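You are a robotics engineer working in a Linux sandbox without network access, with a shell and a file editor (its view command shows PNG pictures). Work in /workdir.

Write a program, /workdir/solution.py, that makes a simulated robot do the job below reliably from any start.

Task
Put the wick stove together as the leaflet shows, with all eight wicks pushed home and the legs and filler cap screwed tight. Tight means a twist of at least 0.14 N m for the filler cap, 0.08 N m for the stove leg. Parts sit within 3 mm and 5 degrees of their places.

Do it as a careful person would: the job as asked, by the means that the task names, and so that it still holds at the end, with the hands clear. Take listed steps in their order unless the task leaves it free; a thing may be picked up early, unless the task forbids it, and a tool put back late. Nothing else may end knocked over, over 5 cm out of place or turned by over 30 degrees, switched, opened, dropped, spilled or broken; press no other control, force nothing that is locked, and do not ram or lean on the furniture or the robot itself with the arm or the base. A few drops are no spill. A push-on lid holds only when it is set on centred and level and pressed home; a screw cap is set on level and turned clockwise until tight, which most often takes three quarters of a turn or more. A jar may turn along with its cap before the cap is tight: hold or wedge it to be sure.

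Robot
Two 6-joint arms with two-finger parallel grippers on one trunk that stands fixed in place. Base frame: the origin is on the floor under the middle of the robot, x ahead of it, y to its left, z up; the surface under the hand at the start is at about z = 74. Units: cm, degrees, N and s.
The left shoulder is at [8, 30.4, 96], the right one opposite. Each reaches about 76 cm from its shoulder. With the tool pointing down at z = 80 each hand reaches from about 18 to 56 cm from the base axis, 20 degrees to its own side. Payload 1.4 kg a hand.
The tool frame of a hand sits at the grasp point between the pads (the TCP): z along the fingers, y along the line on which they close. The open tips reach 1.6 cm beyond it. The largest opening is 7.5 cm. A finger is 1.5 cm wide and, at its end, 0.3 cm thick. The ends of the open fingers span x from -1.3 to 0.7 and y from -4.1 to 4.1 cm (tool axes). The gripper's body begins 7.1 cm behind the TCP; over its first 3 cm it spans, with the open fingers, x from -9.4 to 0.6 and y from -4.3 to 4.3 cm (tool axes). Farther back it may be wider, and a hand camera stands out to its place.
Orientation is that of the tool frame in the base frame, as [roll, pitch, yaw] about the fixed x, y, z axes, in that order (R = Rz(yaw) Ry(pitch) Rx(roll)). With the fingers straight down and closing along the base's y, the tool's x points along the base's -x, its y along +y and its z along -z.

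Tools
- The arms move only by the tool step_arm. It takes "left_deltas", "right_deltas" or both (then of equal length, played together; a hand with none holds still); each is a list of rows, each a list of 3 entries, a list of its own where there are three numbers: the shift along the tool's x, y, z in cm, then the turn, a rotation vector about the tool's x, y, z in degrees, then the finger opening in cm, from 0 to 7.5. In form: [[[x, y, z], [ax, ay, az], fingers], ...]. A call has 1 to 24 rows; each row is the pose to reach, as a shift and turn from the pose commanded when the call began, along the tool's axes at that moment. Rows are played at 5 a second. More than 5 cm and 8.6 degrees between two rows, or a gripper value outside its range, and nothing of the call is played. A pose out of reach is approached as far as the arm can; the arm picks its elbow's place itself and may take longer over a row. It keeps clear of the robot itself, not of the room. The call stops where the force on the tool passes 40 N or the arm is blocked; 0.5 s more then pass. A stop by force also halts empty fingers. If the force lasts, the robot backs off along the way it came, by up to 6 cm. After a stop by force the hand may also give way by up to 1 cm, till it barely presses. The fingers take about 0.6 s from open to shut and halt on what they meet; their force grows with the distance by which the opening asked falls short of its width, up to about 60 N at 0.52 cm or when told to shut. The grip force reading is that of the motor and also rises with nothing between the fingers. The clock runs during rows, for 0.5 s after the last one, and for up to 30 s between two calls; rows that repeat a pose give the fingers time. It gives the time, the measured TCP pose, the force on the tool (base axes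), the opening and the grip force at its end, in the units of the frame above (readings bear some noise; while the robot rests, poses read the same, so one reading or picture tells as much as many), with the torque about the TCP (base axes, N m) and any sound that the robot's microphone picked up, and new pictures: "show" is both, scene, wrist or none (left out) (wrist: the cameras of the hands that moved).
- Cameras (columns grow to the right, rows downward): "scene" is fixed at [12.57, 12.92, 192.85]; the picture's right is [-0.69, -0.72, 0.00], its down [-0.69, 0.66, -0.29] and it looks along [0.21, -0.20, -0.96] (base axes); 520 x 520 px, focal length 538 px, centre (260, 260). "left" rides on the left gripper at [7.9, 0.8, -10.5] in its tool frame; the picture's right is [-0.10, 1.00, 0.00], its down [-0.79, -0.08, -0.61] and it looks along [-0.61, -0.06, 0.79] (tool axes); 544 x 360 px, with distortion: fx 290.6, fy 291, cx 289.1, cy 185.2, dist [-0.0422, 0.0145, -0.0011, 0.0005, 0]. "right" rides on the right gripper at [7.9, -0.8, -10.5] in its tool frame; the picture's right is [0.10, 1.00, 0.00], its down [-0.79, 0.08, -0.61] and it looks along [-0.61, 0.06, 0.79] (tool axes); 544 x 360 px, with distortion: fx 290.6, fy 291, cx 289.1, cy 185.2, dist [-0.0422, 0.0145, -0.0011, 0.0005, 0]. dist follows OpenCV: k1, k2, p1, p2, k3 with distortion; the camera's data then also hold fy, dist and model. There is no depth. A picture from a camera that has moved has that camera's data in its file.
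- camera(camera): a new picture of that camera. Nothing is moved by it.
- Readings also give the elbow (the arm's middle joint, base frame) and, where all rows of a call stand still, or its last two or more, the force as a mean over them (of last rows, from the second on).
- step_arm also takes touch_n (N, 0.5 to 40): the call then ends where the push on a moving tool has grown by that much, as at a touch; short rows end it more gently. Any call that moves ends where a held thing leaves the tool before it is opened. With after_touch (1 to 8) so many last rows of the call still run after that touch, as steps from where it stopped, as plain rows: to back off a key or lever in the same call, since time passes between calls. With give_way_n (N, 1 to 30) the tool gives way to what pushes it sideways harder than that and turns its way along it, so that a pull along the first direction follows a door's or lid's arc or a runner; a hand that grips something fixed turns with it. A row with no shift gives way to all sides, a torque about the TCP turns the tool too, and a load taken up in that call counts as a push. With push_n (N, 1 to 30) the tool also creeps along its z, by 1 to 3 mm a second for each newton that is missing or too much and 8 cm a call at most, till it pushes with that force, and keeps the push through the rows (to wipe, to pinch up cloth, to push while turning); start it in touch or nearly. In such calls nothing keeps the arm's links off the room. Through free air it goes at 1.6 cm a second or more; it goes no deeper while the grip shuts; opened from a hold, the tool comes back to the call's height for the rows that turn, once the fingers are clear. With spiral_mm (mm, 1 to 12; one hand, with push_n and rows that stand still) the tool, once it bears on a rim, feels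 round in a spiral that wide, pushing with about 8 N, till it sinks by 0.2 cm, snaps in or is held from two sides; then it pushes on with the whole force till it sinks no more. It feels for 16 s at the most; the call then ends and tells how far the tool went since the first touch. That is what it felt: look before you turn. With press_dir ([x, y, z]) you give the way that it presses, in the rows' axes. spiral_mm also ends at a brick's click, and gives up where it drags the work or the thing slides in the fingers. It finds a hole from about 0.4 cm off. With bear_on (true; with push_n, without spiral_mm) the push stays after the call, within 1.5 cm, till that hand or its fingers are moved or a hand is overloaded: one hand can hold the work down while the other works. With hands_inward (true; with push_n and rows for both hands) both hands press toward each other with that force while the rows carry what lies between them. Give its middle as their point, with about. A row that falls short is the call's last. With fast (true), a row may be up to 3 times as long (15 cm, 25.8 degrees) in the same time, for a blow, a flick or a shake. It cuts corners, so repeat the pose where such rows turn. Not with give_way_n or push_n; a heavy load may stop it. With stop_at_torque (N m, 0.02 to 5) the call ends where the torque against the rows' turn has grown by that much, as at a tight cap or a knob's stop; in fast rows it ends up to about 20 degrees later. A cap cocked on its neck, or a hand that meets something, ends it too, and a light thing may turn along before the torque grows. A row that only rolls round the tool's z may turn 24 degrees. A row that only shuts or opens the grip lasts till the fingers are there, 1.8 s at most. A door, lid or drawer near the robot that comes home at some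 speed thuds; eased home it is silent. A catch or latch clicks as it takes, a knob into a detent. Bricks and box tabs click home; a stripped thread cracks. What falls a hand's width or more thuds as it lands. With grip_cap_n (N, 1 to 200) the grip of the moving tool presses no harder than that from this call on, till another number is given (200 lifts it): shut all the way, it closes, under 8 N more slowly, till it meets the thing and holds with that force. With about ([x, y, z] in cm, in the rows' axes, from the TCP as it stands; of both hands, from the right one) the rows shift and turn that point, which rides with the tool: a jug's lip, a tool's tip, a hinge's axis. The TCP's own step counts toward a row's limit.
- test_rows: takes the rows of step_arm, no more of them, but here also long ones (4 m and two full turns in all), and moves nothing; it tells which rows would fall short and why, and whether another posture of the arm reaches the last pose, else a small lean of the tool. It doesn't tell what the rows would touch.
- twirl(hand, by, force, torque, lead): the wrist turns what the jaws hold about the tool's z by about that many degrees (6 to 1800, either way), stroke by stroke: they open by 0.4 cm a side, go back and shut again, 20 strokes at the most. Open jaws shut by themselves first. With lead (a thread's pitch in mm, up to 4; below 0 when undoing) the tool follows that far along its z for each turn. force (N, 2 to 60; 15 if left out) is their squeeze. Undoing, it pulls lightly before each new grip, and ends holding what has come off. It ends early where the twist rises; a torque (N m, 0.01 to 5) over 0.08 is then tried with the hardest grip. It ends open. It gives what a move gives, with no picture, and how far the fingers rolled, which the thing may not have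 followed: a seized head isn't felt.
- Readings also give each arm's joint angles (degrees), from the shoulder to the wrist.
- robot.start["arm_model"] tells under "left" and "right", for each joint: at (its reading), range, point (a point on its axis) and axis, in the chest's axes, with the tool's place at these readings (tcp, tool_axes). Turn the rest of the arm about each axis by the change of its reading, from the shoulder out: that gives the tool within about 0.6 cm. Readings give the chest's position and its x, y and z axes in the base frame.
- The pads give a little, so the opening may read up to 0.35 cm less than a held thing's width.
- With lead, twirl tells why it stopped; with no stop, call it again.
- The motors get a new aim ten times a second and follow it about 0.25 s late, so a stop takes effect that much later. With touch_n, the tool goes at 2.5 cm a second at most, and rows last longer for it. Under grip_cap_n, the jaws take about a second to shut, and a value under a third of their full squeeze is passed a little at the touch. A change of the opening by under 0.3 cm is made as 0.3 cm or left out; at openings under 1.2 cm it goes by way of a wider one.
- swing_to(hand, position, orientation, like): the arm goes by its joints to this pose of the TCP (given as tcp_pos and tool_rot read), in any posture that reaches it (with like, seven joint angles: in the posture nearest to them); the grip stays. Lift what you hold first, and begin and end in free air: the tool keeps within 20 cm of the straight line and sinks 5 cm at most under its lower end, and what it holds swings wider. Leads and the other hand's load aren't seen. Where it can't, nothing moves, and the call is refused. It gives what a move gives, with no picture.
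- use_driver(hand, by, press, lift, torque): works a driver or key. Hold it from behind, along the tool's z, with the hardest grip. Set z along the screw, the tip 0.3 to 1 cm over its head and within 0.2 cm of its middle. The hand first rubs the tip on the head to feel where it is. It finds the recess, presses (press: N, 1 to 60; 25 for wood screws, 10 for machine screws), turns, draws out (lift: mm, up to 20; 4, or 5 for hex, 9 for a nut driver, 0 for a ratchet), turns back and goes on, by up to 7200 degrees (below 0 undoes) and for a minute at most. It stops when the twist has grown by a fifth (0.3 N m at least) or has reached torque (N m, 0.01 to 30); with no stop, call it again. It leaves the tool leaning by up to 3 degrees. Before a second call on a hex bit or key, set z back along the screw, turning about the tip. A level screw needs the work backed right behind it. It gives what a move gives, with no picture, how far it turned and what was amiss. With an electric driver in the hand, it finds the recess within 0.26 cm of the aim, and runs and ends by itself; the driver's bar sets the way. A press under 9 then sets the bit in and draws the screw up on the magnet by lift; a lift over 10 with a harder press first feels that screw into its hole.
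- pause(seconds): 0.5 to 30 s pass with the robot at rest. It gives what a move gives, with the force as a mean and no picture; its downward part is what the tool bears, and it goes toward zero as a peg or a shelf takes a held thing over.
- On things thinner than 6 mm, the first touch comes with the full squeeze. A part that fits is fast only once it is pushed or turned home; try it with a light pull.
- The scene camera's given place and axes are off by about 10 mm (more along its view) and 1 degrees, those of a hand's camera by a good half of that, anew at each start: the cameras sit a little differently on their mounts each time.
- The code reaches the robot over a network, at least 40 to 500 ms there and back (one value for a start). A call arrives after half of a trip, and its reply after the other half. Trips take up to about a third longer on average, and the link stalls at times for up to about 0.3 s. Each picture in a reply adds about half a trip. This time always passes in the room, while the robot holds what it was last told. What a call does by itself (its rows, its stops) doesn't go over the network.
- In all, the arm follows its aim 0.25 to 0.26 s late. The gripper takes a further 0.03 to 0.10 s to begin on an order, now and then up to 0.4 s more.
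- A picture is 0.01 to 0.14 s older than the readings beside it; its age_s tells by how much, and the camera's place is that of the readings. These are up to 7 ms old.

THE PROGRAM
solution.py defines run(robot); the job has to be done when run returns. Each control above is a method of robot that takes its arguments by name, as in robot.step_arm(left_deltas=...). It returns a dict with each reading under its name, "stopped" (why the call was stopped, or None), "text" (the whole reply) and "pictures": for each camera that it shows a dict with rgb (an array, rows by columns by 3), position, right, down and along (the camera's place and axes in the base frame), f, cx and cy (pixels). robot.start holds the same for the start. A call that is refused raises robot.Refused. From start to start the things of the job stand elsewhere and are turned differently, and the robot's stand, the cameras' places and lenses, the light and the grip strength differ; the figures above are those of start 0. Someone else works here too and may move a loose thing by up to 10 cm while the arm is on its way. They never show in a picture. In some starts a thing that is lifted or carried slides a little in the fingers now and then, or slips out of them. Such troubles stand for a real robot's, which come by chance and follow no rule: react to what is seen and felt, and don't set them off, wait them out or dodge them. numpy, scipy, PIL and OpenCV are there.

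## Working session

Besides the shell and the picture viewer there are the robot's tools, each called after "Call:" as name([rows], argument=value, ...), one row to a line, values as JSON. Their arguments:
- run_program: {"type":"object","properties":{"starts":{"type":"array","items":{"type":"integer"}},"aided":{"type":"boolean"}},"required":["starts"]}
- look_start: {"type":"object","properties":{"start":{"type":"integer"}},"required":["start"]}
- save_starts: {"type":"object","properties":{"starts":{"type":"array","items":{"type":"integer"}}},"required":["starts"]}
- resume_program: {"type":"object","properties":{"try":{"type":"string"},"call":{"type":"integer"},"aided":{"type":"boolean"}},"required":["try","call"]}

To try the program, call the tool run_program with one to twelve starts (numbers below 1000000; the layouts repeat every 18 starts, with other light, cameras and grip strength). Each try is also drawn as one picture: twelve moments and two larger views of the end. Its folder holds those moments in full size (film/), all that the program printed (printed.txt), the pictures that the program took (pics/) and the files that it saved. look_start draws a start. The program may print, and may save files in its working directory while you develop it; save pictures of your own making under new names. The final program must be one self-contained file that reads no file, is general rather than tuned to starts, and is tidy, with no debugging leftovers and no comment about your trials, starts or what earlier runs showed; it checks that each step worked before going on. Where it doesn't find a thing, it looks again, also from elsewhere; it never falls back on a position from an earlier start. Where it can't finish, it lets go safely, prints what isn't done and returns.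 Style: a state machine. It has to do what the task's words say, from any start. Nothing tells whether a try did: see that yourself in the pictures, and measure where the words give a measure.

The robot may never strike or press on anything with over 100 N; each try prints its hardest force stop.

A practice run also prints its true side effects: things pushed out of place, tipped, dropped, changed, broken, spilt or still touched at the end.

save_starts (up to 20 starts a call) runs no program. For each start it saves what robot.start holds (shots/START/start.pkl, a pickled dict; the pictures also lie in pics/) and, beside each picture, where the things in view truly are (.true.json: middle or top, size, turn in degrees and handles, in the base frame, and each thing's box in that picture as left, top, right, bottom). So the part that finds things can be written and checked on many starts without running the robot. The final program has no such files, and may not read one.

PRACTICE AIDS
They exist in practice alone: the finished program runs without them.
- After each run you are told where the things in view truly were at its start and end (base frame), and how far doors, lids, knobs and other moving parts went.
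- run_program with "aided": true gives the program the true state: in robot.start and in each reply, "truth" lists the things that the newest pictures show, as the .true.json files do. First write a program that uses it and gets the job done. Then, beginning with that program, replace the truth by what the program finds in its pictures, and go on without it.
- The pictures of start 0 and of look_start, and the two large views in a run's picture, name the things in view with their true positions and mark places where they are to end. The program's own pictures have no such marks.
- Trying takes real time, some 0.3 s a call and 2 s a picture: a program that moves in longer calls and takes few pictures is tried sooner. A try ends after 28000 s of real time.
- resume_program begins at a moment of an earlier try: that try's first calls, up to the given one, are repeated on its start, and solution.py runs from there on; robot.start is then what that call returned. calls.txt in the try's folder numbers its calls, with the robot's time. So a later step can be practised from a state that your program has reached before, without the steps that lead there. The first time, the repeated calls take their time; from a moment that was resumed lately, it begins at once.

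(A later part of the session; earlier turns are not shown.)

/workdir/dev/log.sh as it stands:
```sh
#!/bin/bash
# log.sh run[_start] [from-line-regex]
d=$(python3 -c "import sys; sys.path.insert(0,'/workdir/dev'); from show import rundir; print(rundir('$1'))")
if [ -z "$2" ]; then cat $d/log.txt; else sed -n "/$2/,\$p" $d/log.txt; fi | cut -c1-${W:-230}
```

```bash
cd /workdir && cat src/35_room.py src/50_handling.py
```

```text
# ---------------------------------------------------------------------------------------------
# Keeping clear of things
# ---------------------------------------------------------------------------------------------


def beads(a, b, radius, count, last_radius=None):
    """A row of balls (x, y, z, radius)."""
    return np.linspace([*a, radius], [*b, radius if last_radius is None else last_radius], count)


def finger_balls():
    """Balls that fill the finger on the side of +y, with its pad at y = 0."""
    balls = []
    for z, back, thick in [(1.45, -0.75, 0.3), (1.0, -1.2, 0.38), (0.4, -1.75, 0.5), (-0.3, -2.35, 0.62),
                           (-1.1, -3.1, 0.75), (-2.1, -4.0, 1.15), (-3.3, -5.1, 1.65), (-4.9, -7.6, 2.3)]:
        r = thick / 2
        balls.append(beads((0.55 - r, r, z), (back + r, r, z), r, int(min(5, (0.55 - back) / thick))))
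    return np.vstack(balls)


FINGER_BALLS = finger_balls()
PALM_BALLS = np.vstack(
    [beads((x, -3.8, -7.6), (x, 3.8, -7.6), 1.7, 5) for x in (-0.6, -3.1, -5.6, -8.0)]
    + [beads((-4.4, 0, -10), (-4.4, 0, -16.6), 3.5, 4, 4.0), beads((0, 0, -12), (7, 0, -11.6), 1.0, 5),
       beads((8.5, -0.7, -11.3), (8.5, 0.7, -11.3), 2.0, 2)])


def arm_balls(side, tool, opening):
    """Balls that fill the fingers, the hand and the forearm, in that order."""
    finger = FINGER_BALLS + (0, opening / 2, 0, 0)
    balls = np.vstack([finger, finger * (1, -1, 1, 1), PALM_BALLS])
    balls[:, :3] = apply(tool, balls[:, :3])
    q = backward(side, tool)[0]
    _, elbow, knuckle, wrist = arm_points(side, q)
    motor = wrist + 6.5 * rot_z(MIRROR[side] * q[0]) @ rot_y(q[1] + q[2] + q[3] - 180)[:, 0]
    return np.vstack([balls, beads(wrist, motor, 4.0, 3), beads(knuckle, elbow, 4.8, 7)])


class Room:
    """All that stands on the table, as far as it is known, and the two hands."""

    def __init__(self, hands):
        self.hands, self.things = hands, []

    def other(self, hand):
        return next(h for h in self.hands if h is not hand)

    def standing(self, without=()):
        held = [h.load for h in self.hands]
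        return [t for t in self.things if t not in held and t not in without]

    def distance(self, points, things, limit=5.0):
        """From each of the points to the nearest of the things or the table, up to a limit."""
        least = np.minimum(points[:, 2] - TABLE, limit)
        for thing in things:
            near = np.flatnonzero(norm(points - thing.place) < thing.kind.solid.extent + limit)
            if len(near):
                distances = thing.kind.solid.distance(apply(inverse(thing.T), points[near]))
                least[near] = np.minimum(least[near], distances)
        return least

    def clearance(self, hand, tools, opening, without=(), load=None, other_arm=True):
        """The least gap round an arm at the tool poses; load holds points carried by the tool.

        The hand and forearm need a wider berth than the fingers, so their gaps count for less.
        """
        balls = np.stack([arm_balls(hand.side, T, opening) for T in tools])
        balls[:, 2 * len(FINGER_BALLS):, 3] += 0.6
        if load is not None:
            carried = np.stack([np.c_[apply(T, load), np.zeros(len(load))] for T in tools])
            balls = np.concatenate([carried, balls], 1)
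        points, radii = balls[..., :3].reshape(-1, 3), balls[..., 3].ravel()
        least = (self.distance(points, self.standing(without), 9.0) - radii).min()
        least = min(least, *(trunk_gap(T) for T in tools))
        if other_arm:
            other = self.other(hand)
            least = min(least, arms_apart(balls, arm_balls(other.side, other.tool, other.opening)) - 2.0)
        return least

    def route(self, hand, goal, berth=1.5):
        """Tool poses that lead through free air to the goal, or None."""
        load = None if hand.load is None else apply(hand.hold, hand.load.kind.hull)
        opening = max(hand.opening, hand.asked)
        ends = [hand.tool, goal]
        tight = [self.clearance(hand, [T], opening, load=load) for T in ends]

        def free(path):
            for T in path[::2]:
                need = min([berth] + [c - 0.15 + 0.2 * gap(T, E)[0] for c, E in zip(tight, ends)])
                if self.clearance(hand, [T], opening, load=load) < need:
                    return False
            return True

        for vias in self.detours(hand, *ends):
            stops = [hand.joints_for(T) for T in [ends[0], *vias, goal]]
            if all(leeway > 1 for _, leeway in stops[1:-1]):
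                path = [hand.pose_for(q) for (a, _), (b, _) in zip(stops, stops[1:])
                        for q in np.linspace(a, b, 2 + int(np.abs((b - a) * (1, 1, 1, 0.6, 0.4, 0.3)).max()))]
                if free(path):
                    return path[:-1] + [goal]
        return None

    @staticmethod
    def detours(hand, start, goal):
        """Ways round, from the plainest on: each a list of poses to pass through."""
        def lifted(T, height, inward):
            for extra in range(0, 20, 3):
                back = polar(-inward - extra, bearing(hand.side, T[:3, 3]), max(0, height - T[2, 3]))
                if backward(hand.side, shifted(T, back))[1] > 6:
                    break
            return shifted(T, back)

        yield []
        lowest, highest = sorted([start[2, 3], goal[2, 3]])
        for inward in (0, 8):
            for height in np.arange(lowest + 3, max(highest, 108) + 4, 4):
                yield [lifted(start, height, inward), lifted(goal, height, inward)]
        chance = np.random.default_rng(0)
        for _ in range(40):
            yield [shifted(T, chance.uniform((-12, -12, 0), (6, 12, 18))) for T in (start, goal)]

    def travel(self, hand, goal, within=0.3):
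        path = self.route(hand, goal)
        if path is None:
            raise Trouble(f"the {hand.side} hand has no free way")
        hand.glide(path, 3.0 if hand.load else 4.0, within)


def arms_apart(A, B):
    A, B = A.reshape(-1, 4), B.reshape(-1, 4)
    A, B = A[A[:, 3] > 0.3], B[B[:, 3] > 0.3]
    return (cdist(A[:, :3], B[:, :3]) - A[:, 3:] - B[:, 3]).min()
# ---------------------------------------------------------------------------------------------
# Looking closely, picking up and steering
# ---------------------------------------------------------------------------------------------


def strain(hand, T):
    """How awkward a tool pose is for an arm; infinite where it is out of reach."""
    q, leeway = hand.joints_for(T)
    if leeway < 3:
        return np.inf
    return max(0, 15 - leeway) / 4 + (q[5] / 60) ** 2 + ((q[4] - 90) / 35) ** 2


def view_pose(hand, point, distance, yaw, pitch, aside=24.0):
    """The tool pose from which the camera sees the point in front of the fingertips."""
    R = tool_rotation(yaw, pitch)
    return pose(point - R @ (hand.mount[:3, 3] + distance * np.array([-sind(aside), 0, cosd(aside)])), R)


class Plan:
    """Which hand takes a thing how, and the thing's poses (of all alike) at both ends."""

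    def __init__(self, hand, grip, start, goal):
        self.hand, self.grip, self.start, self.goal = hand, grip, start, goal


class Worker(Room):
    """The room, with the skills that all steps share."""

    def __init__(self, link):
        super().__init__([Hand(link, "left"), Hand(link, "right")])
        self.link, self.tank = link, None

    # Looking

    def scenery(self, hand, without=()):
        """What may hide something from a hand's camera."""
        other = self.other(hand)
        things = [t for t in self.things if t.shape and t not in without]
        return things + gripper_bodies(other.tool, other.opening)

    def hidden(self, hand, T, points, without=()):
        """The share of the points that a hand's camera would not see from the tool pose."""
        eye = apply(T, hand.mount[:3, 3])
        bodies = self.scenery(hand, without) + gripper_bodies(T, WIDEST)
        return np.mean(cast_all(bodies, eye, unit(points - eye))[0] < norm(points - eye) - 0.8)

    def viewpoints(self, hand, points, without, distance=22.0, slant=45.0, cost=None):
        """Free tool poses from which the points are in sight, best first."""
        middle, options = points.mean(0), []
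        for far, yaw, pitch in itertools.product((0, 4, 9, 15), range(-90, 91, 18), range(0, 61, 10)):
            T = view_pose(hand, middle, distance + far, bearing(hand.side, middle) + yaw, pitch)
            price = strain(hand, T) + far / 4 + ((pitch + 24 - slant) / 15) ** 2
            if price < np.inf:
                options.append((price + (cost(T) if cost else 0), len(options), T, False))
        heapq.heapify(options)
        while options and options[0][0] < np.inf:
            price, index, T, checked = heapq.heappop(options)
            if checked:
                yield T
            elif self.clearance(hand, [T], WIDEST) > 2.0:
                heapq.heappush(options, (price + 15 * self.hidden(hand, T, points, without), index, T, True))

    def go_to_any(self, hand, poses, tries=6):
        for T in itertools.islice(poses, tries):
            path = self.route(hand, T)
            if path is not None:
                return hand.glide(path, within=0.8)
        raise Trouble(f"the {hand.side} hand finds no place to look from")

    def anchored(self, hand, loose=1.0):
        """A picture whose camera pose is set right by the stove, where enough of it shows."""
        shot = hand.shot()
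        stove = [t for t in self.things if t.fitted]
        bodies = [Body(t.shape, t.T) for t in stove]
        spread = loose * np.array([0.4, 0.4, 0.4, 0.6, 0.6, 0.8])
        outcome = match([shot], bodies, spread, 0.66, 3, raised(self.tank.T, 9), others=self.scenery(hand, stove),
                        jump=int(10 * loose))
        if outcome.good(0.5, 40):
            shot.T = inverse(outcome.motion) @ shot.T
        return shot

    def refit(self, thing, shots, hand, spread, jump=8):
        return match(shots, [thing], spread, 0.75, 4, pose(thing.middle), others=self.scenery(hand, [thing]),
                     jump=jump)

    # Planning

    def plan(self, thing, goals, lift=3.0, drop=3.0, sweep=0.0):
        """The handiest way to take the thing to one of the goals, or None.

        It must come up by lift, go down by drop, and there swing round by sweep degrees.
        """
        options = []
        for hand, grip in itertools.product(self.hands, thing.kind.grips):
            ends = [[T @ turn for T in poses for turn in thing.kind.turns] for poses in ([thing.T], goals)]
            ranked = [sorted(((strain(hand, T @ grip.T), k) for k, T in enumerate(end))) for end in ends]
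            ranked = [[(price, end[k]) for price, k in r if price < np.inf] for r, end in zip(ranked, ends)]
            if all(ranked):
                options.append((grip.cost + ranked[0][0][0] + ranked[1][0][0], hand, grip, ranked))
        best, lowest = None, np.inf
        for bound, hand, grip, (starts, places) in sorted(options, key=lambda option: option[0]):
            if bound >= lowest:
                break
            first = self.best_end(hand, thing, grip, starts, lift, 0.0)
            last = first and self.best_end(hand, thing, grip, places, drop, sweep)
            if last and grip.cost + first[0] + last[0] < lowest:
                best, lowest = Plan(hand, grip, first[1], last[1]), grip.cost + first[0] + last[0]
        return best

    def best_end(self, hand, thing, grip, ranked, rise, sweep):
        best = None
        for price, T in ranked:
            if best and price >= best[0]:
                break
            tools = [raised(T @ grip.T, h) for h in (0, rise / 2, rise)]
            tools += [T @ pose(R=rot_z(a * sweep)) @ grip.T for a in (-0.5, -0.25, 0.25, 0.5) if sweep]
            price = max(strain(hand, tool) for tool in tools)
            if price < np.inf:
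                room = self.clearance(hand, tools, grip.opening, [thing], other_arm=False)
                price += 4 * max(0, 1.0 - room) if room > 0.1 else np.inf
            if price < (best[0] if best else np.inf):
                best = price, T
        return best

    # Moving things

    def make_way(self, hand, tools):
        """Parks the other hand unless it is well clear of this one at the tool poses."""
        other = self.other(hand)
        balls = np.stack([arm_balls(hand.side, T, WIDEST) for T in tools])
        if arms_apart(balls, arm_balls(other.side, other.tool, other.opening)) < 4:
            self.park(other)

    def park(self, hand):
        side = -MIRROR[hand.side]
        self.travel(hand, pose((22, side * 52, 103), tool_rotation(side * 45, 10)), 1.0)

    def pick(self, thing, plan, lift=3.0):
        """Takes the thing, looking at it once more from just above."""
        hand, grip = plan.hand, plan.grip
        thing.T = plan.start
        above = thing.kind.height - (grip.T[2, 3] - 1.7) + 1.2 if tilt(thing.T) < 45 else 3.0
        self.make_way(hand, [thing.T @ grip.T, raised(thing.T @ grip.T, above)])
        hand.asked = grip.opening
        self.travel(hand, raised(thing.T @ grip.T, above))
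        if not self.refit(thing, [hand.shot()], hand, [0.6, 0.6, 0.15, 0.3, 0.3, 0.01 if thing.kind.round else 2], 20).good():
            raise Trouble(f"the {thing.kind.name} is not where it was")
        hand.glide([raised(thing.T @ grip.T, above), thing.T @ grip.T], 1.0, 0.15)
        width = hand.grip(0)
        if not max(0.05, grip.width - 0.45) < width < grip.width + 0.45:
            raise Trouble(f"the fingers missed the {thing.kind.name}")
        hand.load, hand.hold, hand.held_width = thing, inverse(hand.tool) @ thing.T, width
        hand.hold[1, 3] = inverse(grip.T)[1, 3]
        hand.glide([raised(hand.tool, lift)], 1.5, 1.0)

    def watch(self, hand, points, tools):
        """Sets the other hand to see the points from the side while this one works at the poses."""
        watcher, middle = self.other(hand), points.mean(0)
        balls = np.stack([arm_balls(hand.side, T, hand.opening + 2) for T in tools])
        eye = apply(tools[0], hand.mount[:3, 3])

        def cost(T):
            room = arms_apart(balls, arm_balls(watcher.side, T, WIDEST))
            crossing = abs(sind(heading(middle - apply(T, watcher.mount[:3, 3])) - heading(middle - eye)))
            return 6 * (1 - crossing) + max(0, 7 - room) if room > 4 else np.inf

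        watcher.asked = WIDEST
        distance = 20 + 0.7 * np.ptp(points, axis=0).max()
        self.go_to_any(watcher, self.viewpoints(watcher, points, [hand.load], distance, 55, cost))
        return watcher

    def sight_load(self, hand, watcher, loose=1.0):
        """Sees where the held thing is, in relation to the stove."""
        thing = hand.load
        shots = [self.anchored(h) for h in (hand, watcher) if h]
        tool = shots[0].T @ inverse(hand.mount)
        body = Body(thing.shape, tool @ hand.hold)
        others = [t for t in self.things if t.shape and t is not thing] + gripper_bodies(tool, hand.opening)
        spread = loose * np.array([0.25, 0.25, 0.25, 1.5, 1.5, 0.01 if thing.kind.round else 1.5])
        outcome = match(shots, [body], spread, 0.7, 3, pose(tool[:3, 3]), others=others, jump=int(8 * loose))
        if not outcome.good(0.4):
            raise Trouble(f"the {thing.kind.name} is not seen in the fingers")
        hand.hold = inverse(tool) @ body.T
        thing.T = hand.tool @ hand.hold
        return body.T

    def steer(self, hand, watcher, goal, within=0.25):
        """Brings the held thing to the goal by eye. Gives the tool's pose for that."""
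        for _ in range(3):
            seen = self.sight_load(hand, watcher)
            if hand.load.kind.round:
                goal = pose(goal[:3, 3], turn_onto(seen[:3, 2], goal[:3, 2]) @ seen[:3, :3])
            tool = goal @ inverse(seen) @ hand.tool
            done = norm((goal - seen)[:2, 3]) < within and gap(goal, seen)[1] < 1.5
            if done:
                break
            hand.glide([tool], 1.0, 0.15)
        hand.settle(tool, 0.15)
        return tool

    def let_go(self, hand, opening, rise):
        here, hand.load = hand.tool, None
        hand.follow([here])
        hand.grip(opening)
        hand.follow([raised(here, rise)], 1.5)
```

```bash
cd /workdir && cat dev/x0.py dev/x1.py dev/hooks.py dev/fits.py dev/lib.py dev/show.py dev/l.sh dev/build.py
```

```text
# aided set-up for start 0
def box_thing(name, low, high):
    low, high = np.array(low, float), np.array(high, float)
    c = (low + high) / 2
    k = Kind(name, None, Solid(boxes=[(low - c, high - c)]), turns=360)
    globals()['K_' + name] = k
    return Thing(k, pose(c))
FURN = [Thing(RACK, pose((25.5, -25.95, 75))), box_thing('rboard', (22.5, -42, 74), (52, -11, 75)),
        box_thing('lboard', (21, 15.5, 74), (55, 42, 75)), box_thing('leaflet', (60, -20, 74), (72, 24, 103))]
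def setup0(link):
    w = Worker(link)
    w.tank = Thing(TANK, pose((42.3, 2.2, 74), rot_z(-2))); w.tank.fitted = True
    w.things = [w.tank] + FURN
    add = lambda kind, p, yaw=0: w.things.append(Thing(kind, pose(p, rot_z(yaw))))
    for k in range(8): add(WICK, (25.5, -13.7 - 3.5 * k, 75))
    add(NARROW, (23.5, -0.7, 74)); add(SPREADER, (34.5, -24, 75)); add(WIDE, (46.6, -20.2, 75)); add(CASING, (53.5, -41.6, 74.7))
    add(RING, (43, 27.7, 76.2), -3); add(REST, (21, -20.2, 74), -42); add(REST, (21.3, -38.6, 74), -71); add(REST, (31.1, -45.3, 74), -103)
    for y in (26.2, 32, 37.7): add(LEG, (25.5, y, 75))
    add(CAP, (22, 47.3, 74))
    return w
def of(w, kind): return [t for t in w.things if t.kind is kind and not t.fitted]
def measure_arms(self):
    sightings = []
    for hand in self.hands:
        looks = []
        self.park(self.other(hand))
        points = apply(self.tank.T, [*TUBES, *STUDS])
        for turn, slant, distance in ((0, 35, 28), (-45, 35, 24), (-30, 60, 24), (30, 60, 24), (45, 35, 24)):
            yaw = bearing(hand.side, self.tank.place) + turn
            self.go_to_any(hand, self.viewpoints(hand, points, [self.tank], distance, slant,
                           lambda T: (wrap(heading(-T[:3, 0] + T[:3, 2]) - yaw) / 15) ** 2))
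            looks.append((hand.read, hand.shot()))
        hand.find_mount([shot for _, shot in looks])
        for read, shot in looks:
            tool = true_pose(hand.side, read, hand.errors)
            shot = shot.from_pose(tool @ hand.mount, gripper_bodies(tool, WIDEST))
            body = Body(TANK.shape, self.tank.T)
            if match([shot], [body], [1, 1, 1, 3, 3, 3], 0.75, 6, raised(body.T, 8), jump=40, reaches=(8, 5, 3.5, 2.5, 2, 2)).good(0.68):
                sightings.append((hand, read, inverse(shot.T) @ body.T))
    self.tank.T = calibrate(self.hands, sightings, self.tank.T)
    note('tank', self.tank.T[:3, 3], heading(self.tank.T[:3, 0]), [h.errors for h in self.hands])
    for t in self.things[1:]: t.T = self.tank.T @ inverse(pose((42.3, 2.2, 74), rot_z(-2))) @ t.T
    for hand, read, seen in sightings[:0]:
        off = inverse(raised(self.tank.T, 8)) @ true_pose(hand.side, read, hand.errors) @ hand.mount @ seen
        note('  resid', hand.side, apply(off, 8 * UP), to_rotvec(off))
def tr(link, name, near=None):
    L = truth(link, name)
    if near is not None: L = sorted(L, key=lambda t: norm(np.array(t['centre'][:2]) - near[:2]))[:1]
    note('      truth', [(t['centre'], t['yaw'], t['tilt'], t['foot_top_z']) for t in L])
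def down(hand): return (hand.aim[:3, :3].T @ -UP).tolist()


def bring(w, thing, goals, hover, lift=3.0, drop=3.0, sweep=0.0, high=0):
    t = time.time(); plan = w.plan(thing, goals, lift, drop, sweep); note('PLAN', thing.kind.name, round(time.time() - t, 1), plan.hand.side, plan.grip.pitch)
    w.pick(thing, plan, lift); hand = plan.hand
    above = raised(plan.goal, hover) @ inverse(hand.hold)
    points = np.vstack([apply(raised(plan.goal, hover), thing.kind.hull[::3]), apply(w.tank.T, TUBES)])
    watcher = w.watch(hand, points, [above, raised(above, 4 + high), raised(above, -hover)])
    w.travel(hand, raised(above, 0.4 + high))
    if high: hand.glide([above], 1.0)
    return plan, hand, watcher, w.steer(hand, watcher, raised(plan.goal, hover))
def screw(w, hand, width, torque, name, half=60, most=14):
    axis = hand.load.place.copy(); hand.load.fitted = True; hand.load = None
    T0 = hand.tool
    turn = lambda a: about(axis, rot_z(a)) @ T0
    arc = lambda a, b: [turn(x) for x in np.linspace(a, b, 16)[1:]]
    hand.follow([raised(T, -0.3) for T in arc(0, -half)])
    hand.follow([turn(-half)]); total = half
    for stroke in range(most):
        hand.grip(width + 1.2); hand.follow(arc(-half, half), turn=24, fast=True); hand.grip(0)
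        stopped = hand.follow(arc(half, -half), stop_at_torque=torque, **(dict(fast=True, turn=18) if total + 2 * half < 900 else {})); total += 2 * half
        if stopped: break
    here = hand.tool
    hand.follow([about(axis, rot_z(-a)) @ here for a in range(2, 21, 2)], turn=2.2, stop_at_torque=2 * torque); note('   further', gap(here, hand.tool))
    if name == 'filler cap':
        for k in range(3): hand.follow([about(axis, rot_z(-8)) @ hand.pose_for(backward(hand.side, hand.aim)[0])], turn=2.2); note(DEV['last']['text'][-120:].replace('\n', ' '))
    tr(w.link, 'stove tank')
    w.let_go(hand, width + 1.2, 3.5)
def retank(w, hand):
    T = hand.tool; shot = w.anchored(hand, 2); move = T @ hand.mount @ inverse(shot.T); note('retank', (move @ w.tank.T)[:3, 3] - w.tank.place, to_rotvec(move))
    new = move @ w.tank.T; new = pose((*new[:2, 3], 74), rot_z(heading(new[:3, 0]))); move = new @ inverse(w.tank.T)
    for t in w.things:
        if t.fitted: t.T = move @ t.T
def exp_cap(w, link):
    goal = w.tank.T @ pose(NECK * (1, 1, 0) + (0, 0, 6.0))
    plan, hand, watcher, T = bring(w, of(w, CAP)[0], [goal], 1.2, sweep=120)
    hand.follow([raised(T, -1.5)], step=0.4); tr(link, 'filler cap')
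    screw(w, hand, 3.0, 0.25, 'filler cap'); watcher.shot(); hand.shot()
def exp_wick(w, link):
    for k, tube in enumerate((0, 1, 4, 5)):
        goal = w.tank.T @ pose(TUBES[tube] * (1, 1, 0) + (0, 0, 1.2)); wick = of(w, WICK)[0]
        plan, hand, watcher, T = bring(w, wick, [goal], 9.3, lift=4.5, drop=11)
        TR = lambda: tr(link, 'cotton wick', goal[:3, 3]); TR()
        if k == 0:
            for d in (0.8, 1.6, 3, 5, 7, 8.5, 9.3, 10, 10.7, 11.4):
                stopped = hand.follow([raised(T, -d)], step=0.5, touch_n=30); TR()
                if stopped: break
        elif k in (1, 3):
            hand.follow([raised(T, -1.5)], step=0.5, touch_n=15); TR()
            hand.follow([raised(T, -11.4)], step=0.5, touch_n=30); TR()
        else:
            hand.follow([raised(T, -8)], step=0.5, touch_n=30); TR()
            hand.send([hand.aim] * 12, push_n=28); TR()
        watcher.shot(); w.let_go(hand, 1.8, 2.5); wick.T = raised(goal, -.5); wick.fitted = True
        hand.shot(); TR()
def examine(w, thing, spread, n=2):
    hand = min(w.hands, key=lambda h: norm(arm_root(h.side) - thing.place)); shots = []
    w.park(w.other(hand)); hand.asked = WIDEST
    for turn in (-35, 35)[:n]:
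        yaw = bearing(hand.side, thing.place) + turn
        w.go_to_any(hand, w.viewpoints(hand, apply(thing.T, thing.kind.hull[::5]), [thing], 24, 45, lambda T: (wrap(heading(-T[:3, 0] + T[:3, 2]) - yaw) / 15) ** 2))
        shots.append(hand.shot()); w.refit(thing, shots, hand, spread, 20)
    note('examined', thing.kind.name, thing.place, tilt(thing.T), heading(thing.T[:3, 0]))
def exp_leg(w, link):
    for k in (1, 2, 0):
        goal = w.tank.T @ pose(STUDS[k] * (1, 1, 0) + (0, 0, TANK_TOP))
        plan, hand, watcher, T = bring(w, of(w, LEG)[0], [goal], 1.7, lift=4, sweep=120)
        hand.follow([raised(T, -1.7)], step=0.4); note('short', hand.tool[2, 3] - T[2, 3] + 1.7)
        leg = hand.load; screw(w, hand, 1.45, 0.15, 'stove leg'); leg.T = goal; retank(w, watcher)
    checkpoint(w, 'legs')
    ring = of(w, RING)[0]; examine(w, ring, [1, 1, .3, 1, 1, 4])
    goal = raised(w.tank.T, 18.6)
    plan, hand, watcher, T = bring(w, ring, [goal], 1.5); tr(link, 'top ring'); checkpoint(w, 'ring above')
    hand.follow([raised(T, -1.8)], step=0.4); note('short', hand.tool[2, 3] - T[2, 3] + 1.5); tr(link, 'top ring')
    w.let_go(hand, plan.grip.opening, 3); ring.T = plan.goal; ring.fitted = True; watcher.shot(); tr(link, 'top ring')
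    checkpoint(w, 'ring')
    for slot in SLOTS:
        rest = of(w, REST)[0]; goal = raised(w.tank.T, 18.6 + 0.33) @ slot
        plan, hand, watcher, T = bring(w, rest, [goal], 1.4); tr(link, 'pan rest', goal[:3, 3])
        hand.follow([raised(T, -1.8)], step=0.4); note('short', hand.tool[2, 3] - T[2, 3] + 1.4); tr(link, 'pan rest', goal[:3, 3])
        hand.follow([raised(T, -3)], step=0.4, touch_n=22); note('short', hand.tool[2, 3] - T[2, 3] + 1.4); tr(link, 'pan rest', goal[:3, 3])
        w.let_go(hand, plan.grip.opening, 3); rest.T = plan.goal; rest.fitted = True; hand.shot(); tr(link, 'pan rest', goal[:3, 3])
def body(robot):
    link = Link(robot)
    w = setup0(link); n = int(os.getcwd().split('start')[-1])
    measure_arms(w)
    checkpoint(w, 'calibrated')
    {0: exp_cap, 18: exp_wick, 36: exp_leg}[n](w, link)
run = dev_run(body)


# ======================= development hooks =======================
import os, io, pickle, time, sys, traceback
np.set_printoptions(precision=2, suppress=True, linewidth=220)
DEV = dict(n=0, log=None, fits=[], t0=time.time(), calls=[], last=None, pics=0)
def note(*a):
    DEV['log'].write(' '.join(str(x) for x in a) + '\n'); DEV['log'].flush()
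_call = Link.call
def _logged(self, control, **k):
    DEV['n'] += 1
    r = _call(self, control, **k)
    side = [s for s in ('left', 'right') if s + '_deltas' in k or k.get('hand') == s]
    if control != 'camera':
        opts = {a: (np.round(b, 2).tolist() if not isinstance(b, (str, bool)) else b) for a, b in k.items() if 'deltas' not in a}
        s = side[0] if side else 'left'
        extra = {a[-25:]: b for a, b in r.items() if not a.startswith(('left', 'right', 'chest')) and a not in ('stopped', 'text', 'clock', 'pictures', 'truth', 'arm_model')}
        rows = k.get(s + '_deltas')
        J = lambda v, d: ','.join(f'{x:.{d}f}' for x in v)
        note(f"#{DEV['n']} t{r['clock']:.0f} {s[0]}", f"{len(rows)}x {norm(np.array(rows[-1][0])):.1f}cm {norm(np.array(rows[-1][1])):.0f}d" if rows else control, *[f'{a[:6]}={b}' for a, b in opts.items() if a not in ('press_dir', 'hand')], '>', J(r[s + '_tcp_pos'], 2), 'F', J(r[s + '_force'], 0), 'Mz', r[s + '_moment'][2], 'o', r[s + '_opening'], ('STOP ' + r['stopped']) if r['stopped'] else '', extra or '')
    else:
        r['pictures'][k['camera']]['call'] = (DEV['n'], k['camera'], DEV['pics']); DEV['pics'] += 1
    DEV['last'] = r
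    return r
Link.call = _logged
_shot_init = Shot.__init__
def _init(self, picture, *a, **k):
    _shot_init(self, picture, *a, **k); self.call = picture.get('call', (0, 'x', -1)); self.dir = os.getcwd()
Shot.__init__ = _init
def _shapes():
    d = {('kind', k.name): k.shape for k in globals().values() if isinstance(k, Kind) and k.shape}
    d.update({('finger', s): f for s, f in FINGER_SHAPES.items()}); d['palm', 0] = PALM
    return d
_match = match
def match(shots, bodies, spread, *a, **k):
    names = {id(v): n for n, v in _shapes().items()}
    pack = lambda B: [(names.get(id(b.shape)), b.T.copy()) for b in B]
    before = pack(bodies); t = time.time()
    out = _match(shots, bodies, spread, *a, **k)
    name = (before[0][0] or ('', '?'))[1]
    c = apply(before[0][1], [0, 0, 0])
    note(f"   fit{len(DEV['fits'])} {name} {[s.call[0] for s in shots]} a={out.agreement:.2f} n={out.points} d={','.join('%.2f' % x for x in apply(out.motion, c) - c)} r={','.join('%.1f' % x for x in to_rotvec(out.motion))}")
    DEV['fits'].append(dict(shots=[(s.call, s.T.copy(), [(names[id(f)], T) for f, T in s.fingers]) for s in shots], before=before, after=pack(bodies), spread=spread, a=a, k={**k, 'others': pack(k.get('others', ()))}, agreement=out.agreement))
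    return out
class _P(pickle.Pickler):
    def persistent_id(self, o):
        if isinstance(o, Kind): return ('kind', o.name)
        if isinstance(o, Link): return ('link',)
        if isinstance(o, Shape): return ('shape', [n for n, v in _shapes().items() if v is o][0])
        if isinstance(o, type) and globals().get(o.__name__) is o: return ('class', o.__name__)
    def reducer_override(self, o):
        if globals().get(type(o).__name__) is type(o): return object.__new__, (type(o),), o.__dict__
        return NotImplemented
def checkpoint(obj, label=''):
    os.makedirs('cp', exist_ok=True)
    with open(f"cp/{DEV['n']}.pkl", 'wb') as f: _P(f).dump(obj)
    note(f"== checkpoint {DEV['n']} {label} real {time.time() - DEV['t0']:.0f}s")
def restore(path, link):
    class U(pickle.Unpickler):
        def persistent_load(self, p):
            if p[0] == 'kind': return [k for k in globals().values() if isinstance(k, Kind) and k.name == p[1]][0]
            if p[0] == 'shape': return _shapes()[p[1]]
            return link if p[0] == 'link' else globals()[p[1]]
    DEV['n'] = int(os.path.basename(path)[:-4])
    return U(open(path, 'rb')).load()
def truth(link, name): return [t for t in link.state.get('truth', []) if t['name'] == name]
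def dev_run(body):
    def run(robot):
        DEV['log'] = open('log.txt', 'w')
        try: body(robot)
        except Exception:
            note(traceback.format_exc()); print(traceback.format_exc()[-150:])
        finally:
            pickle.dump((DEV['fits'], DEV['pics']), open('fits.pkl', 'wb')); note('real %.0f s' % (time.time() - DEV['t0']))
    return run
# fits.py run cols scale WxH idx... : draws logged fits -> /tmp/a.png
exec(open('/workdir/dev/lib.py').read())
from show import rundir
def shapes():
    d={('kind',k.name):k.shape for k in globals().values() if isinstance(k,Kind) and k.shape}
    d.update({('finger',s):f for s,f in FINGER_SHAPES.items()}); d['palm',0]=PALM; return d
def picture(run,call):
    F=sorted(glob.glob(rundir(run)+'/pics/*.png'),key=lambda f:int(os.path.basename(f).split('_')[0])); f=F[call[2]-NP[run]][:-4]
    p=json.load(open(f+'.json')); p['rgb']=cv2.imread(f+'.png')[...,::-1]; return p
def unpack(run,F):
    SH=shapes(); B=lambda L:[Body(SH[n],T.copy()) for n,T in L if n in SH]; shots=[]
    for call,T,fing in F['shots']:
        s=Shot(picture(run,call),T); s.fingers=[(SH[n],t) for n,t in fing]; s.call=call; shots.append(s)
    return shots,B(F['before']),B(F['after']),B(F['k']['others'])
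NP={}
def fits(run):
    F,NP[run]=pickle.load(open(rundir(run)+'/fits.pkl','rb')); return F
if __name__=='__main__':
    run=sys.argv[1]; FS=fits(run); ims=[]; box=tuple(map(int,sys.argv[4].split('x')))
    for a in sys.argv[5:]:
        F=FS[int(a.rstrip('b'))]; shots,b0,b1,oth=unpack(run,F)
        for s in shots: ims.append(draw(s,b0 if a[-1]=='b' else b1,oth,sc=float(sys.argv[3]),box=box,gamma=.8,label=f"{a} #{s.call[0]} {F['agreement']:.2f}"))
    tile(ims,int(sys.argv[2]))
import glob,pickle,sys,os,time,json
for f in sorted(glob.glob('/workdir/src/*.py')): exec(compile(open(f).read(),f,'exec'))
sys.path.insert(0,'/workdir/dev')
from show import load, tile
np.set_printoptions(precision=2,suppress=True,linewidth=200)
def start_of(s): return pickle.load(open(f'/workdir/shots/{s}/start.pkl','rb'))
def read_pose(r,h): return pose(r[h+'_tcp_pos'],Rotation.from_euler('xyz',r[h+'_tool_rot'],degrees=True).as_matrix())
def draw(shot,bodies,others=(),sc=2,box=None,allp=False,label='',gamma=1.0):
    im=cv2.resize((255*(np.clip(shot.rgb,0,255)/255)**gamma).astype(np.uint8),None,fx=sc,fy=sc,interpolation=cv2.INTER_CUBIC)
    P=np.zeros((0,2))
    if bodies:
        if allp:
            X=np.vstack([apply(b.T,b.shape.outline(apply(inverse(b.T),shot.eye))[0]) for b in bodies])
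            X=X[cast_all([*bodies,*others,*shot.own_parts()],shot.eye,unit(X-shot.eye))[0]>norm(X-shot.eye)-.06]
        else: X=Edges(shot,bodies,others).X
        P=shot.project(X)
        for u in P: cv2.circle(im,tuple(((u+.5)*sc).astype(int)),1,(255,0,255),-1)
    if box is not None:
        if len(box)==2:
            c=(P.min(0)+P.max(0))/2 if len(P) else shot.size/2
            x0=int(np.clip(c[0]-box[0]/2,0,shot.size[0]-box[0])); y0=int(np.clip(c[1]-box[1]/2,0,shot.size[1]-box[1])); box=(x0,y0,x0+box[0],y0+box[1])
        im=np.ascontiguousarray(im[int(box[1]*sc):int(box[3]*sc),int(box[0]*sc):int(box[2]*sc)])
    cv2.putText(im,str(label),(3,14),0,.5,(255,255,0),1)
    return im
from scipy.spatial import cKDTree
def tune(make,g,free,views,spread,reaches=(4,3,2,2),prior=1.0,verbose=True):
    """views: list of groups; group=(list of (shot,arg,others)), T=shared pose. make(g,arg)->list of (shape,Tlocal)"""
    for reach in reaches:
        n=len(free); H=np.diag(np.r_[np.full(n,1/prior**2),np.tile(1/np.array(spread,float)**2,len(views))]); b=np.zeros(len(H)); allerr=[]
        cache={}
        def mk(i,arg):
            if (i,arg) not in cache: cache[i,arg]=make(g if i<0 else {**g,free[i]:g[free[i]]+.01},arg)
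            return cache[i,arg]
        for vi,v in enumerate(views):
            sl=slice(n+6*vi,n+6*vi+6); v.setdefault('x',np.zeros(6)); v.setdefault('T0',v['T'].copy()); b[sl]-=v['x']/np.array(spread,float)**2
            for shot,arg,others in v['shots']:
                B=[Body(s,v['T']@T) for s,T in mk(-1,arg)]; e=Edges(shot,B,others)
                if v.get('keep'): k=v['keep'](shot.project(e.X)); e.X,e.normals,e.contrast=e.X[k],e.normals[k],e.contrast[k]
                if len(e)<5: continue
                px=shot.project(e.X); found,st=e.search(px,reach); err=((found-px)*e.normals).sum(1)
                w=np.clip((st-2)/10,0,1)/(1+(err/max(.8,reach/4))**2)/max(1,len(e)/60)/.5; allerr.append(np.abs(err[st>5]))
                J=np.zeros((len(e),len(H))); F=v['T']; P=apply(inverse(F),e.X)
                pull=np.stack([((shot.project(e.X+.01*a)-px)*e.normals).sum(1)/.01 for a in F[:3,:3].T],1); J[:,sl]=np.c_[pull,np.radians(np.cross(P,pull))]
                for i in range(n):
                    O=[(F@T,*s.outline(apply(inverse(F@T),shot.eye))) for s,T in mk(i,arg)]
                    X=np.vstack([apply(T,p) for T,p,_ in O]); D=np.vstack([d@T[:3,:3].T for T,_,d in O]); dd,j=cKDTree(X).query(e.X)
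                    J[:,i]=np.where(dd<.025,((shot.project(X[j])-px)*e.normals).sum(1)/.01,0)
                H+=J.T@(J*w[:,None]); b+=J.T@(w*err)
        x=np.linalg.solve(H,b)
        for i,k in enumerate(free): g[k]=float(g[k]+x[i])
        for vi,v in enumerate(views): d=x[n+6*vi:n+6*vi+6]; v['x']+=d; v['T']=v['T']@pose(d[:3],from_rotvec(d[3:]))
        if verbose: print(reach,'med %.2f'%np.median(np.concatenate(allerr)),{k:round(g[k],2) for k in free})
    return g
class FakeLink:
    def __init__(s,r): s.state=r
def truth_of(r,name): return [t for t in r['truth'] if t['name']==name]
def calibrated(L,T0,start,tags=('tank','cal')):
    """hands calibrated from the tank views of a log; returns shot(i)"""
    link=FakeLink(start); H={h:Hand(link,h) for h in ('left','right')}; sight=[]
    def shot(i):
        t,c,r=L[i][:3]; link.state=r; h=H[c]; tool=h.tool
        return Shot(r['pictures'][c],tool@h.mount,gripper_bodies(tool,h.opening))
    for h in H.values():
        idx=[i for i,(t,c,r) in enumerate(L) if c==h.side and t in tags]
        op=[i for i,(t,c,r) in enumerate(L) if c==h.side and r[c+'_opening']>7.4]
        if op: h.find_mount([shot(i) for i in op[:4]])
        for i in idx:
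            s=shot(i); b=Body(TANK.shape,T0.copy()); F=match([s],[b],[1,1,1,3,3,3],.75,6,pose(b.place+8*UP),jump=40,reaches=(8,5,3.5,2.5,2,2))
            if F.agreement>.7: sight.append((h,h.read,inverse(s.T)@b.T))
    T=calibrate(list(H.values()),sight,T0); print('tank moved',(inverse(T0)@T)[:3,3],to_rotvec(inverse(T0)@T),len(sight))
    return shot,T@inverse(T0),H
import sys,pickle,numpy as np,cv2,glob
# usage: show.py run[_start] cols scale idx[:x0,y0,x1,y1]...
def rundir(run):
    run=str(run); a,*b=run.split('_')
    return sorted(glob.glob(f'/workdir/runs/{int(a):03d}_start{b[0] if b else "*"}'))[0]
def load(run): return pickle.load(open(rundir(run)+'/log.pkl','rb'))
def tile(ims,cols,out='/tmp/a.png'):
    w=max(i.shape[1] for i in ims);h=max(i.shape[0] for i in ims)
    M=np.zeros((h*((len(ims)+cols-1)//cols),w*cols,3),np.uint8)
    for k,i in enumerate(ims): M[(k//cols)*h:(k//cols)*h+i.shape[0],(k%cols)*w:(k%cols)*w+i.shape[1]]=i
    cv2.imwrite(out,M[...,::-1])
if __name__=='__main__':
    L=load(sys.argv[1]); cols=int(sys.argv[2]); sc=float(sys.argv[3]); ims=[]
    for a in sys.argv[4:]:
        k,*box=a.split(':'); t,c,r=L[int(k)][:3]; im=r['pictures'][c]['rgb']
        if box: x0,y0,x1,y1=map(int,box[0].split(',')); im=im[y0:y1,x0:x1]
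        im=cv2.resize(np.ascontiguousarray(im),None,fx=sc,fy=sc,interpolation=cv2.INTER_CUBIC)
        cv2.putText(im,f'{k} {t}',(3,14),0,.5,(255,255,0),1); ims.append(im)
    tile(ims,cols)
#!/bin/bash
W=400 /workdir/dev/log.sh "$1" "$2" | awk '/truth/{sub(/ *truth /,""); printf " %s", $0; next}{printf "\n%s", $0}' | sed 's/STOP stopped in row \([0-9]*\) ([a-z]* hand): \(.\{22\}\)[^[]*/STOP \1 \2 /' | cut -c1-${W:-190}; echo
import sys,glob
# build.py [extra files...] : src/*.py (+ dev/hooks.py + extras) -> solution.py ; KEY=VALUE args are appended
src='\n\n'.join(open(f).read().strip('\n')+'\n' for f in sorted(glob.glob('/workdir/src/*.py')))
files=[a for a in sys.argv[1:] if '=' not in a]
if files: src+=open('/workdir/dev/hooks.py').read()+''.join('\n'+a+'\n' for a in sys.argv[1:] if '=' in a)+''.join('\n'+open('/workdir/dev/'+f).read() for f in files)
compile(src,'solution.py','exec'); open('/workdir/solution.py','w').write(src); print(len(src.splitlines()),'lines')
```

```bash
cd /workdir && dev/l.sh 15_36 "PLAN|Trace|Error|File|further|short|retank" | tail -30; python3 dev/fits.py 15_18 2 1.5 544x360 12b 12
```

```text
(no output)
```

View /tmp/a.png

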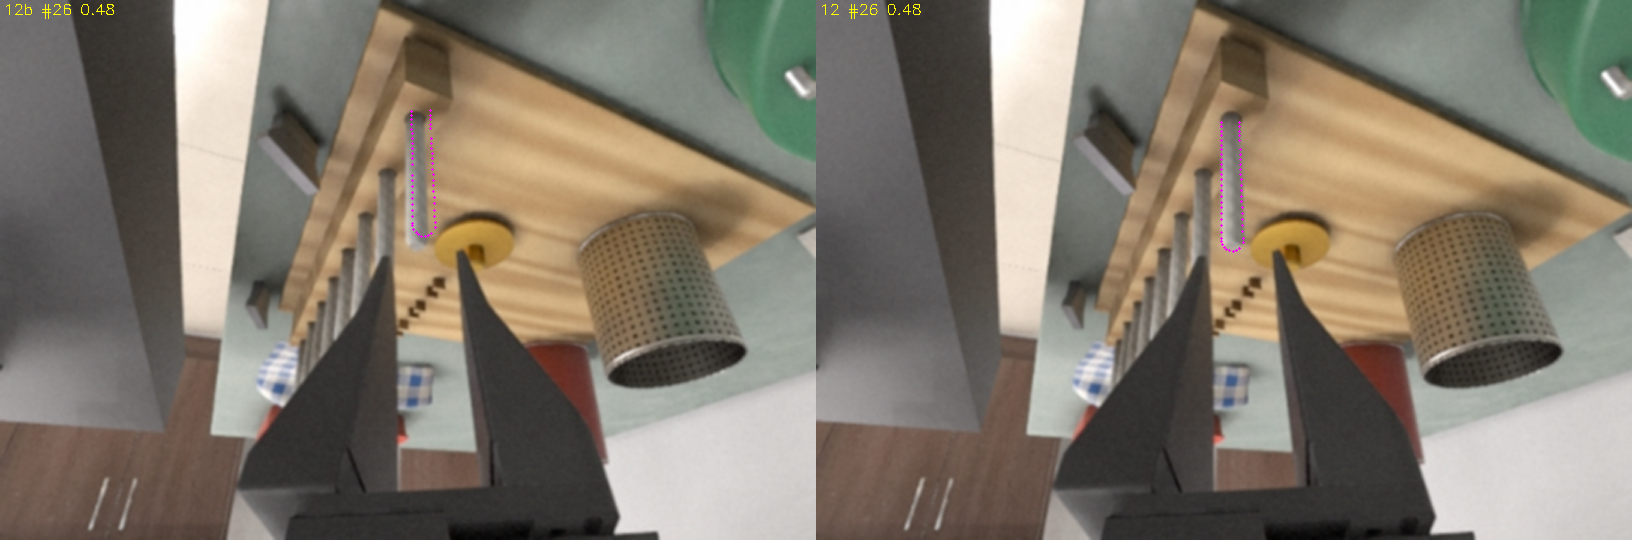

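```bash
cd /workdir && cat dev/log.sh; ls runs/015_start36; grep -nE "PLAN|Trace|Error|File|further|short|retank|examined|checkpoint" runs/015_start36/log.txt | cut -c1-200; python3 dev/fits.py 15_18 1 4 200x180 12
```

```text
#!/bin/bash
# log.sh run[_start] [from-line-regex]
d=$(python3 -c "import sys; sys.path.insert(0,'/workdir/dev'); from show import rundir; print(rundir('$1'))")
if [ -z "$2" ]; then cat $d/log.txt; else sed -n "/$2/,\$p" $d/log.txt; fi | cut -c1-${W:-230}
calls.txt
cp
film
film.png
fits.pkl
log.txt
pics
printed.txt
solution.py
26:== checkpoint 22 calibrated real 33s
27:PLAN leg 0.4 left 10
44:short -0.017142336999003804
84:   further (0.037414466422318444, 1.1242243931779277)
90:retank [-0.01 -0.01  0.04] [-0.15 -0.09 -0.2 ]
91:PLAN leg 0.4 left 20
105:short 0.9112161525504348
165:   further (0.3225457904418286, 19.796269670520868)
171:retank [ 0.06  0.06 -0.08] [-0.1  -0.01  0.31]
172:Traceback (most recent call last):
173:  File "solution.py", line 1340, in run
176:  File "solution.py", line 1485, in body
179:  File "solution.py", line 1464, in exp_leg
182:  File "solution.py", line 1400, in bring
183:    t = time.time(); plan = w.plan(thing, goals, lift, drop, sweep); note('PLAN', thing.kind.name, round(time.time() - t, 1), plan.hand.side, plan.grip.pitch)
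185:AttributeError: 'NoneType' object has no attribute 'hand'
```

View /tmp/a.png

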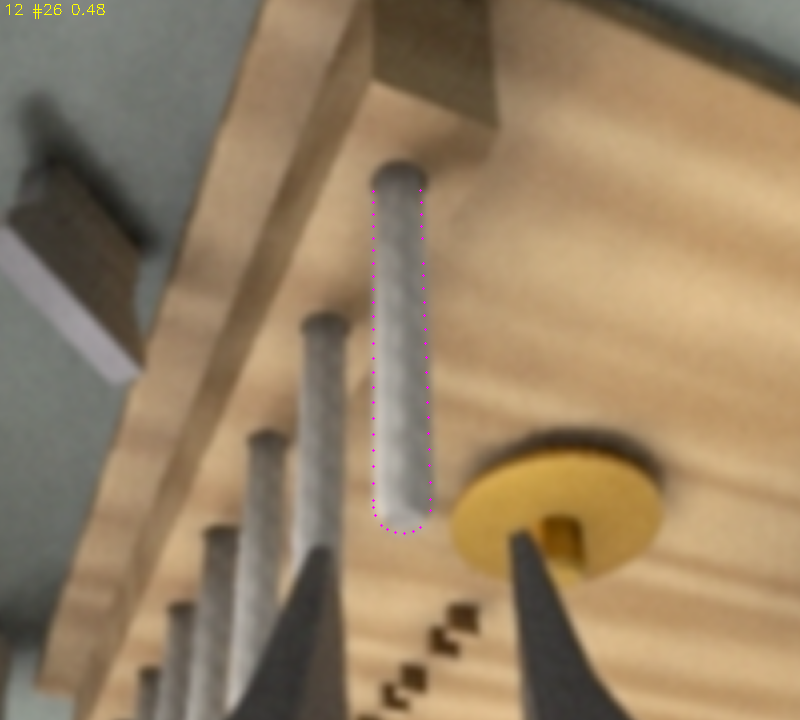

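```bash
cd /workdir && sed -n '27,46p;91,112p;160,171p' runs/015_start36/log.txt | cut -c1-170
```

```text
PLAN leg 0.4 left 10
#23 t38 l 15x 28.3cm 92d > 25.73,26.30,91.66 F 2,-0,1 Mz 0.02 o 2.64  
   fit12 leg [24] a=0.79 n=139 d=-0.50,0.10,0.19 r=0.2,-0.3,0.0
#25 t40 l 6x 4.0cm 0d > 25.13,26.39,87.83 F -0,1,2 Mz 0.02 o 2.64  
#26 t41 l 1x 0.0cm 0d > 25.13,26.39,87.80 F -1,-0,-0 Mz -0.01 o 1.46  
#27 t42 l 4x 4.0cm 0d > 25.19,26.33,91.74 F -2,2,-3 Mz -0.01 o 1.46  
#28 t44 r 6x 10.2cm 35d > 30.75,-3.48,96.26 F 1,2,1 Mz 0.01 o 7.5  
#29 t47 l 10x 21.3cm 13d > 38.27,9.84,94.44 F 2,-2,0 Mz 0.04 o 1.46  
   fit13 tank [30] a=0.91 n=507 d=0.04,0.04,-0.12 r=-0.0,-0.0,-0.2
   fit14 tank [31] a=0.94 n=509 d=-0.02,-0.02,0.02 r=-0.1,-0.0,0.1
   fit15 leg [30, 31] a=0.54 n=167 d=0.09,-0.17,-0.09 r=-1.0,0.5,0.0
#32 t50 l 2x 0.4cm 1d > 38.16,9.88,94.11 F 1,-1,1 Mz 0.02 o 1.46  
   fit16 tank [33] a=0.91 n=503 d=-0.05,-0.08,-0.13 r=0.0,0.0,-0.4
   fit17 tank [34] a=0.94 n=505 d=-0.02,-0.01,0.01 r=-0.1,-0.0,0.0
   fit18 leg [33, 34] a=0.55 n=180 d=0.09,-0.02,-0.49 r=-0.1,-1.2,-0.0
#35 t53 l 6x 0.5cm 1d > 38.35,9.82,94.45 F -4,2,-2 Mz -0.01 o 1.46  
#36 t55 l 5x 1.7cm 0d > 38.39,9.85,92.84 F 0,-1,0 Mz 0.0 o 1.46  
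short -0.017142336999003804
#37 t57 l 8x 0.4cm 60d > 38.54,10.00,92.68 F -5,4,2 Mz 0.06 o 1.47  
#38 t58 l 1x 0.3cm 0d > 38.57,10.00,92.73 F -6,4,-5 Mz 0.04 o 1.47  
PLAN leg 0.4 left 20
#80 t134 l 14x 25.8cm 78d > 25.36,31.61,91.70 F 1,-1,1 Mz 0.0 o 2.66  
   fit20 leg [81] a=0.74 n=132 d=-0.95,-0.06,0.23 r=0.3,0.8,-0.0
#82 t136 l 6x 3.9cm 1d > 24.62,31.51,87.83 F -0,1,1 Mz -0.02 o 2.66  
#83 t138 l 1x 0.0cm 0d > 24.61,31.51,87.84 F 0,-0,-0 Mz 0.03 o 1.46  
#84 t139 l 4x 4.0cm 0d > 24.49,31.48,91.70 F -1,1,-2 Mz -0.01 o 1.46  
#85 t140 r 4x 10.8cm 8d > 26.29,-13.11,97.95 F -3,-3,-3 Mz 0.05 o 7.5  
#86 t147 l 24x 29.2cm 92d > 30.91,3.39,95.77 F -4,4,-3 Mz -0.02 o 1.46  
#87 t148 l 5x 10.6cm 0d > 37.75,-4.84,94.61 F -3,5,-2 Mz -0.01 o 1.46  
   fit21 tank [88] a=0.86 n=310 d=-0.07,-0.13,0.17 r=-0.0,-0.2,-0.0
   fit22 tank [89] a=0.81 n=573 d=0.06,0.06,-0.08 r=-0.2,-0.1,0.1
   fit23 leg [88, 89] a=0.72 n=173 d=0.18,-0.12,-0.33 r=0.3,-0.0,0.0
#90 t151 l 6x 0.3cm 0d > 37.32,-4.66,94.53 F 3,-3,0 Mz -0.01 o 1.46  
#91 t153 l 5x 1.7cm 0d > 37.57,-4.91,93.86 F 1,-0,12 Mz -0.01 o 1.46  
short 0.9112161525504348
#92 t155 l 8x 1.3cm 60d > 38.32,-4.85,93.91 F -6,5,1 Mz 0.02 o 1.46  
#93 t156 l 1x 0.3cm 0d > 38.35,-4.86,93.95 F -8,8,-1 Mz 0.01 o 1.46  
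#94 t157 l 1x 0.0cm 0d > 38.32,-4.87,94.00 F -1,-0,-0 Mz -0.02 o 2.66  
#95 t159 l 6x 1.8cm 120d fast=True > 37.00,-5.46,93.89 F -1,5,-2 Mz -0.25 o 2.66  
#96 t160 l 1x 0.0cm 0d > 36.99,-5.46,93.76 F 2,-2,2 Mz -0.17 o 0.0  
#97 t163 l 8x 1.8cm 120d stop_a=0.15 fast=True > 38.45,-4.90,94.00 F 5,-4,2 Mz 0.05 o 0.0  
#98 t164 l 1x 0.0cm 0d > 38.49,-4.87,93.98 F -0,1,0 Mz 0.02 o 2.59  
#146 t256 l 1x 0.0cm 0d > 38.55,-4.78,93.96 F -1,1,-1 Mz 0.04 o 2.59  
#147 t258 l 6x 1.8cm 120d fast=True > 36.96,-5.57,93.89 F -7,10,-3 Mz -0.2 o 2.59  
#148 t259 l 1x 0.0cm 0d > 36.95,-5.52,93.87 F -3,5,-2 Mz -0.14 o 0.0  
#149 t263 l 17x 1.8cm 120d stop_a=0.15 > 38.50,-4.85,93.92 F 7,-6,2 Mz 0.04 o 0.0  
#150 t265 l 10x 0.3cm 20d stop_a=0.3 > 38.68,-5.00,93.76 F -5,5,-2 Mz 0.06 o 0.0  
   further (0.3225457904418286, 19.796269670520868)
      truth [([42.4, 2.2, 79.0], -92.0, 0, [74.0, 84.0])]
#151 t266 l 1x 0.2cm 0d > 38.71,-5.00,93.73 F -5,3,-2 Mz 0.03 o 0.0  
#152 t268 l 1x 0.0cm 0d > 38.72,-5.00,93.76 F -0,1,0 Mz -0.03 o 2.59  
#153 t268 l 3x 3.5cm 0d > 38.54,-4.98,94.25 F 8,-8,2 Mz -0.01 o 2.59  
   fit24 tank [154] a=0.66 n=668 d=0.06,0.06,-0.08 r=-0.1,-0.0,0.3
retank [ 0.06  0.06 -0.08] [-0.1  -0.01  0.31]
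```

```bash
cd /workdir && ls runs/ && ls runs/006_start1/pics | head -20; python3 - <<'E'
import cv2,glob,numpy as np
ims=[]
for s in (1,2,9,10):
    f=sorted(glob.glob(f'runs/006_start{s}/pics/*scene*.png'))[-1]; print(f)
    ims.append(cv2.resize(cv2.imread(f),None,fx=1.5,fy=1.5,interpolation=cv2.INTER_CUBIC))
cv2.imwrite('/tmp/a.png',np.vstack([np.hstack(ims[:2]),np.hstack(ims[2:])]))
E
```

```text
002_start1
003_start0
004_start0
005_start3
006_start1
006_start10
006_start16
006_start2
006_start4
006_start9
007_start0
008_start0
009_start0
010_start0
011_start0
012_start0
013_start0
013_start18
013_start36
013_start54
014_start18
014_start36
014_start72
014_start90
015_start0
015_start18
015_start36
000_left.json
000_left.png
000_right.json
000_right.png
000_scene.json
000_scene.png
003_scene.json
003_scene.png
005_left.json
005_left.png
007_left.json
007_left.png
010_left.json
010_left.png
012_left.json
012_left.png
015_left.json
015_left.png
017_left.json
017_left.png
runs/006_start1/pics/003_scene.png
runs/006_start2/pics/003_scene.png
runs/006_start9/pics/003_scene.png
runs/006_start10/pics/003_scene.png
```

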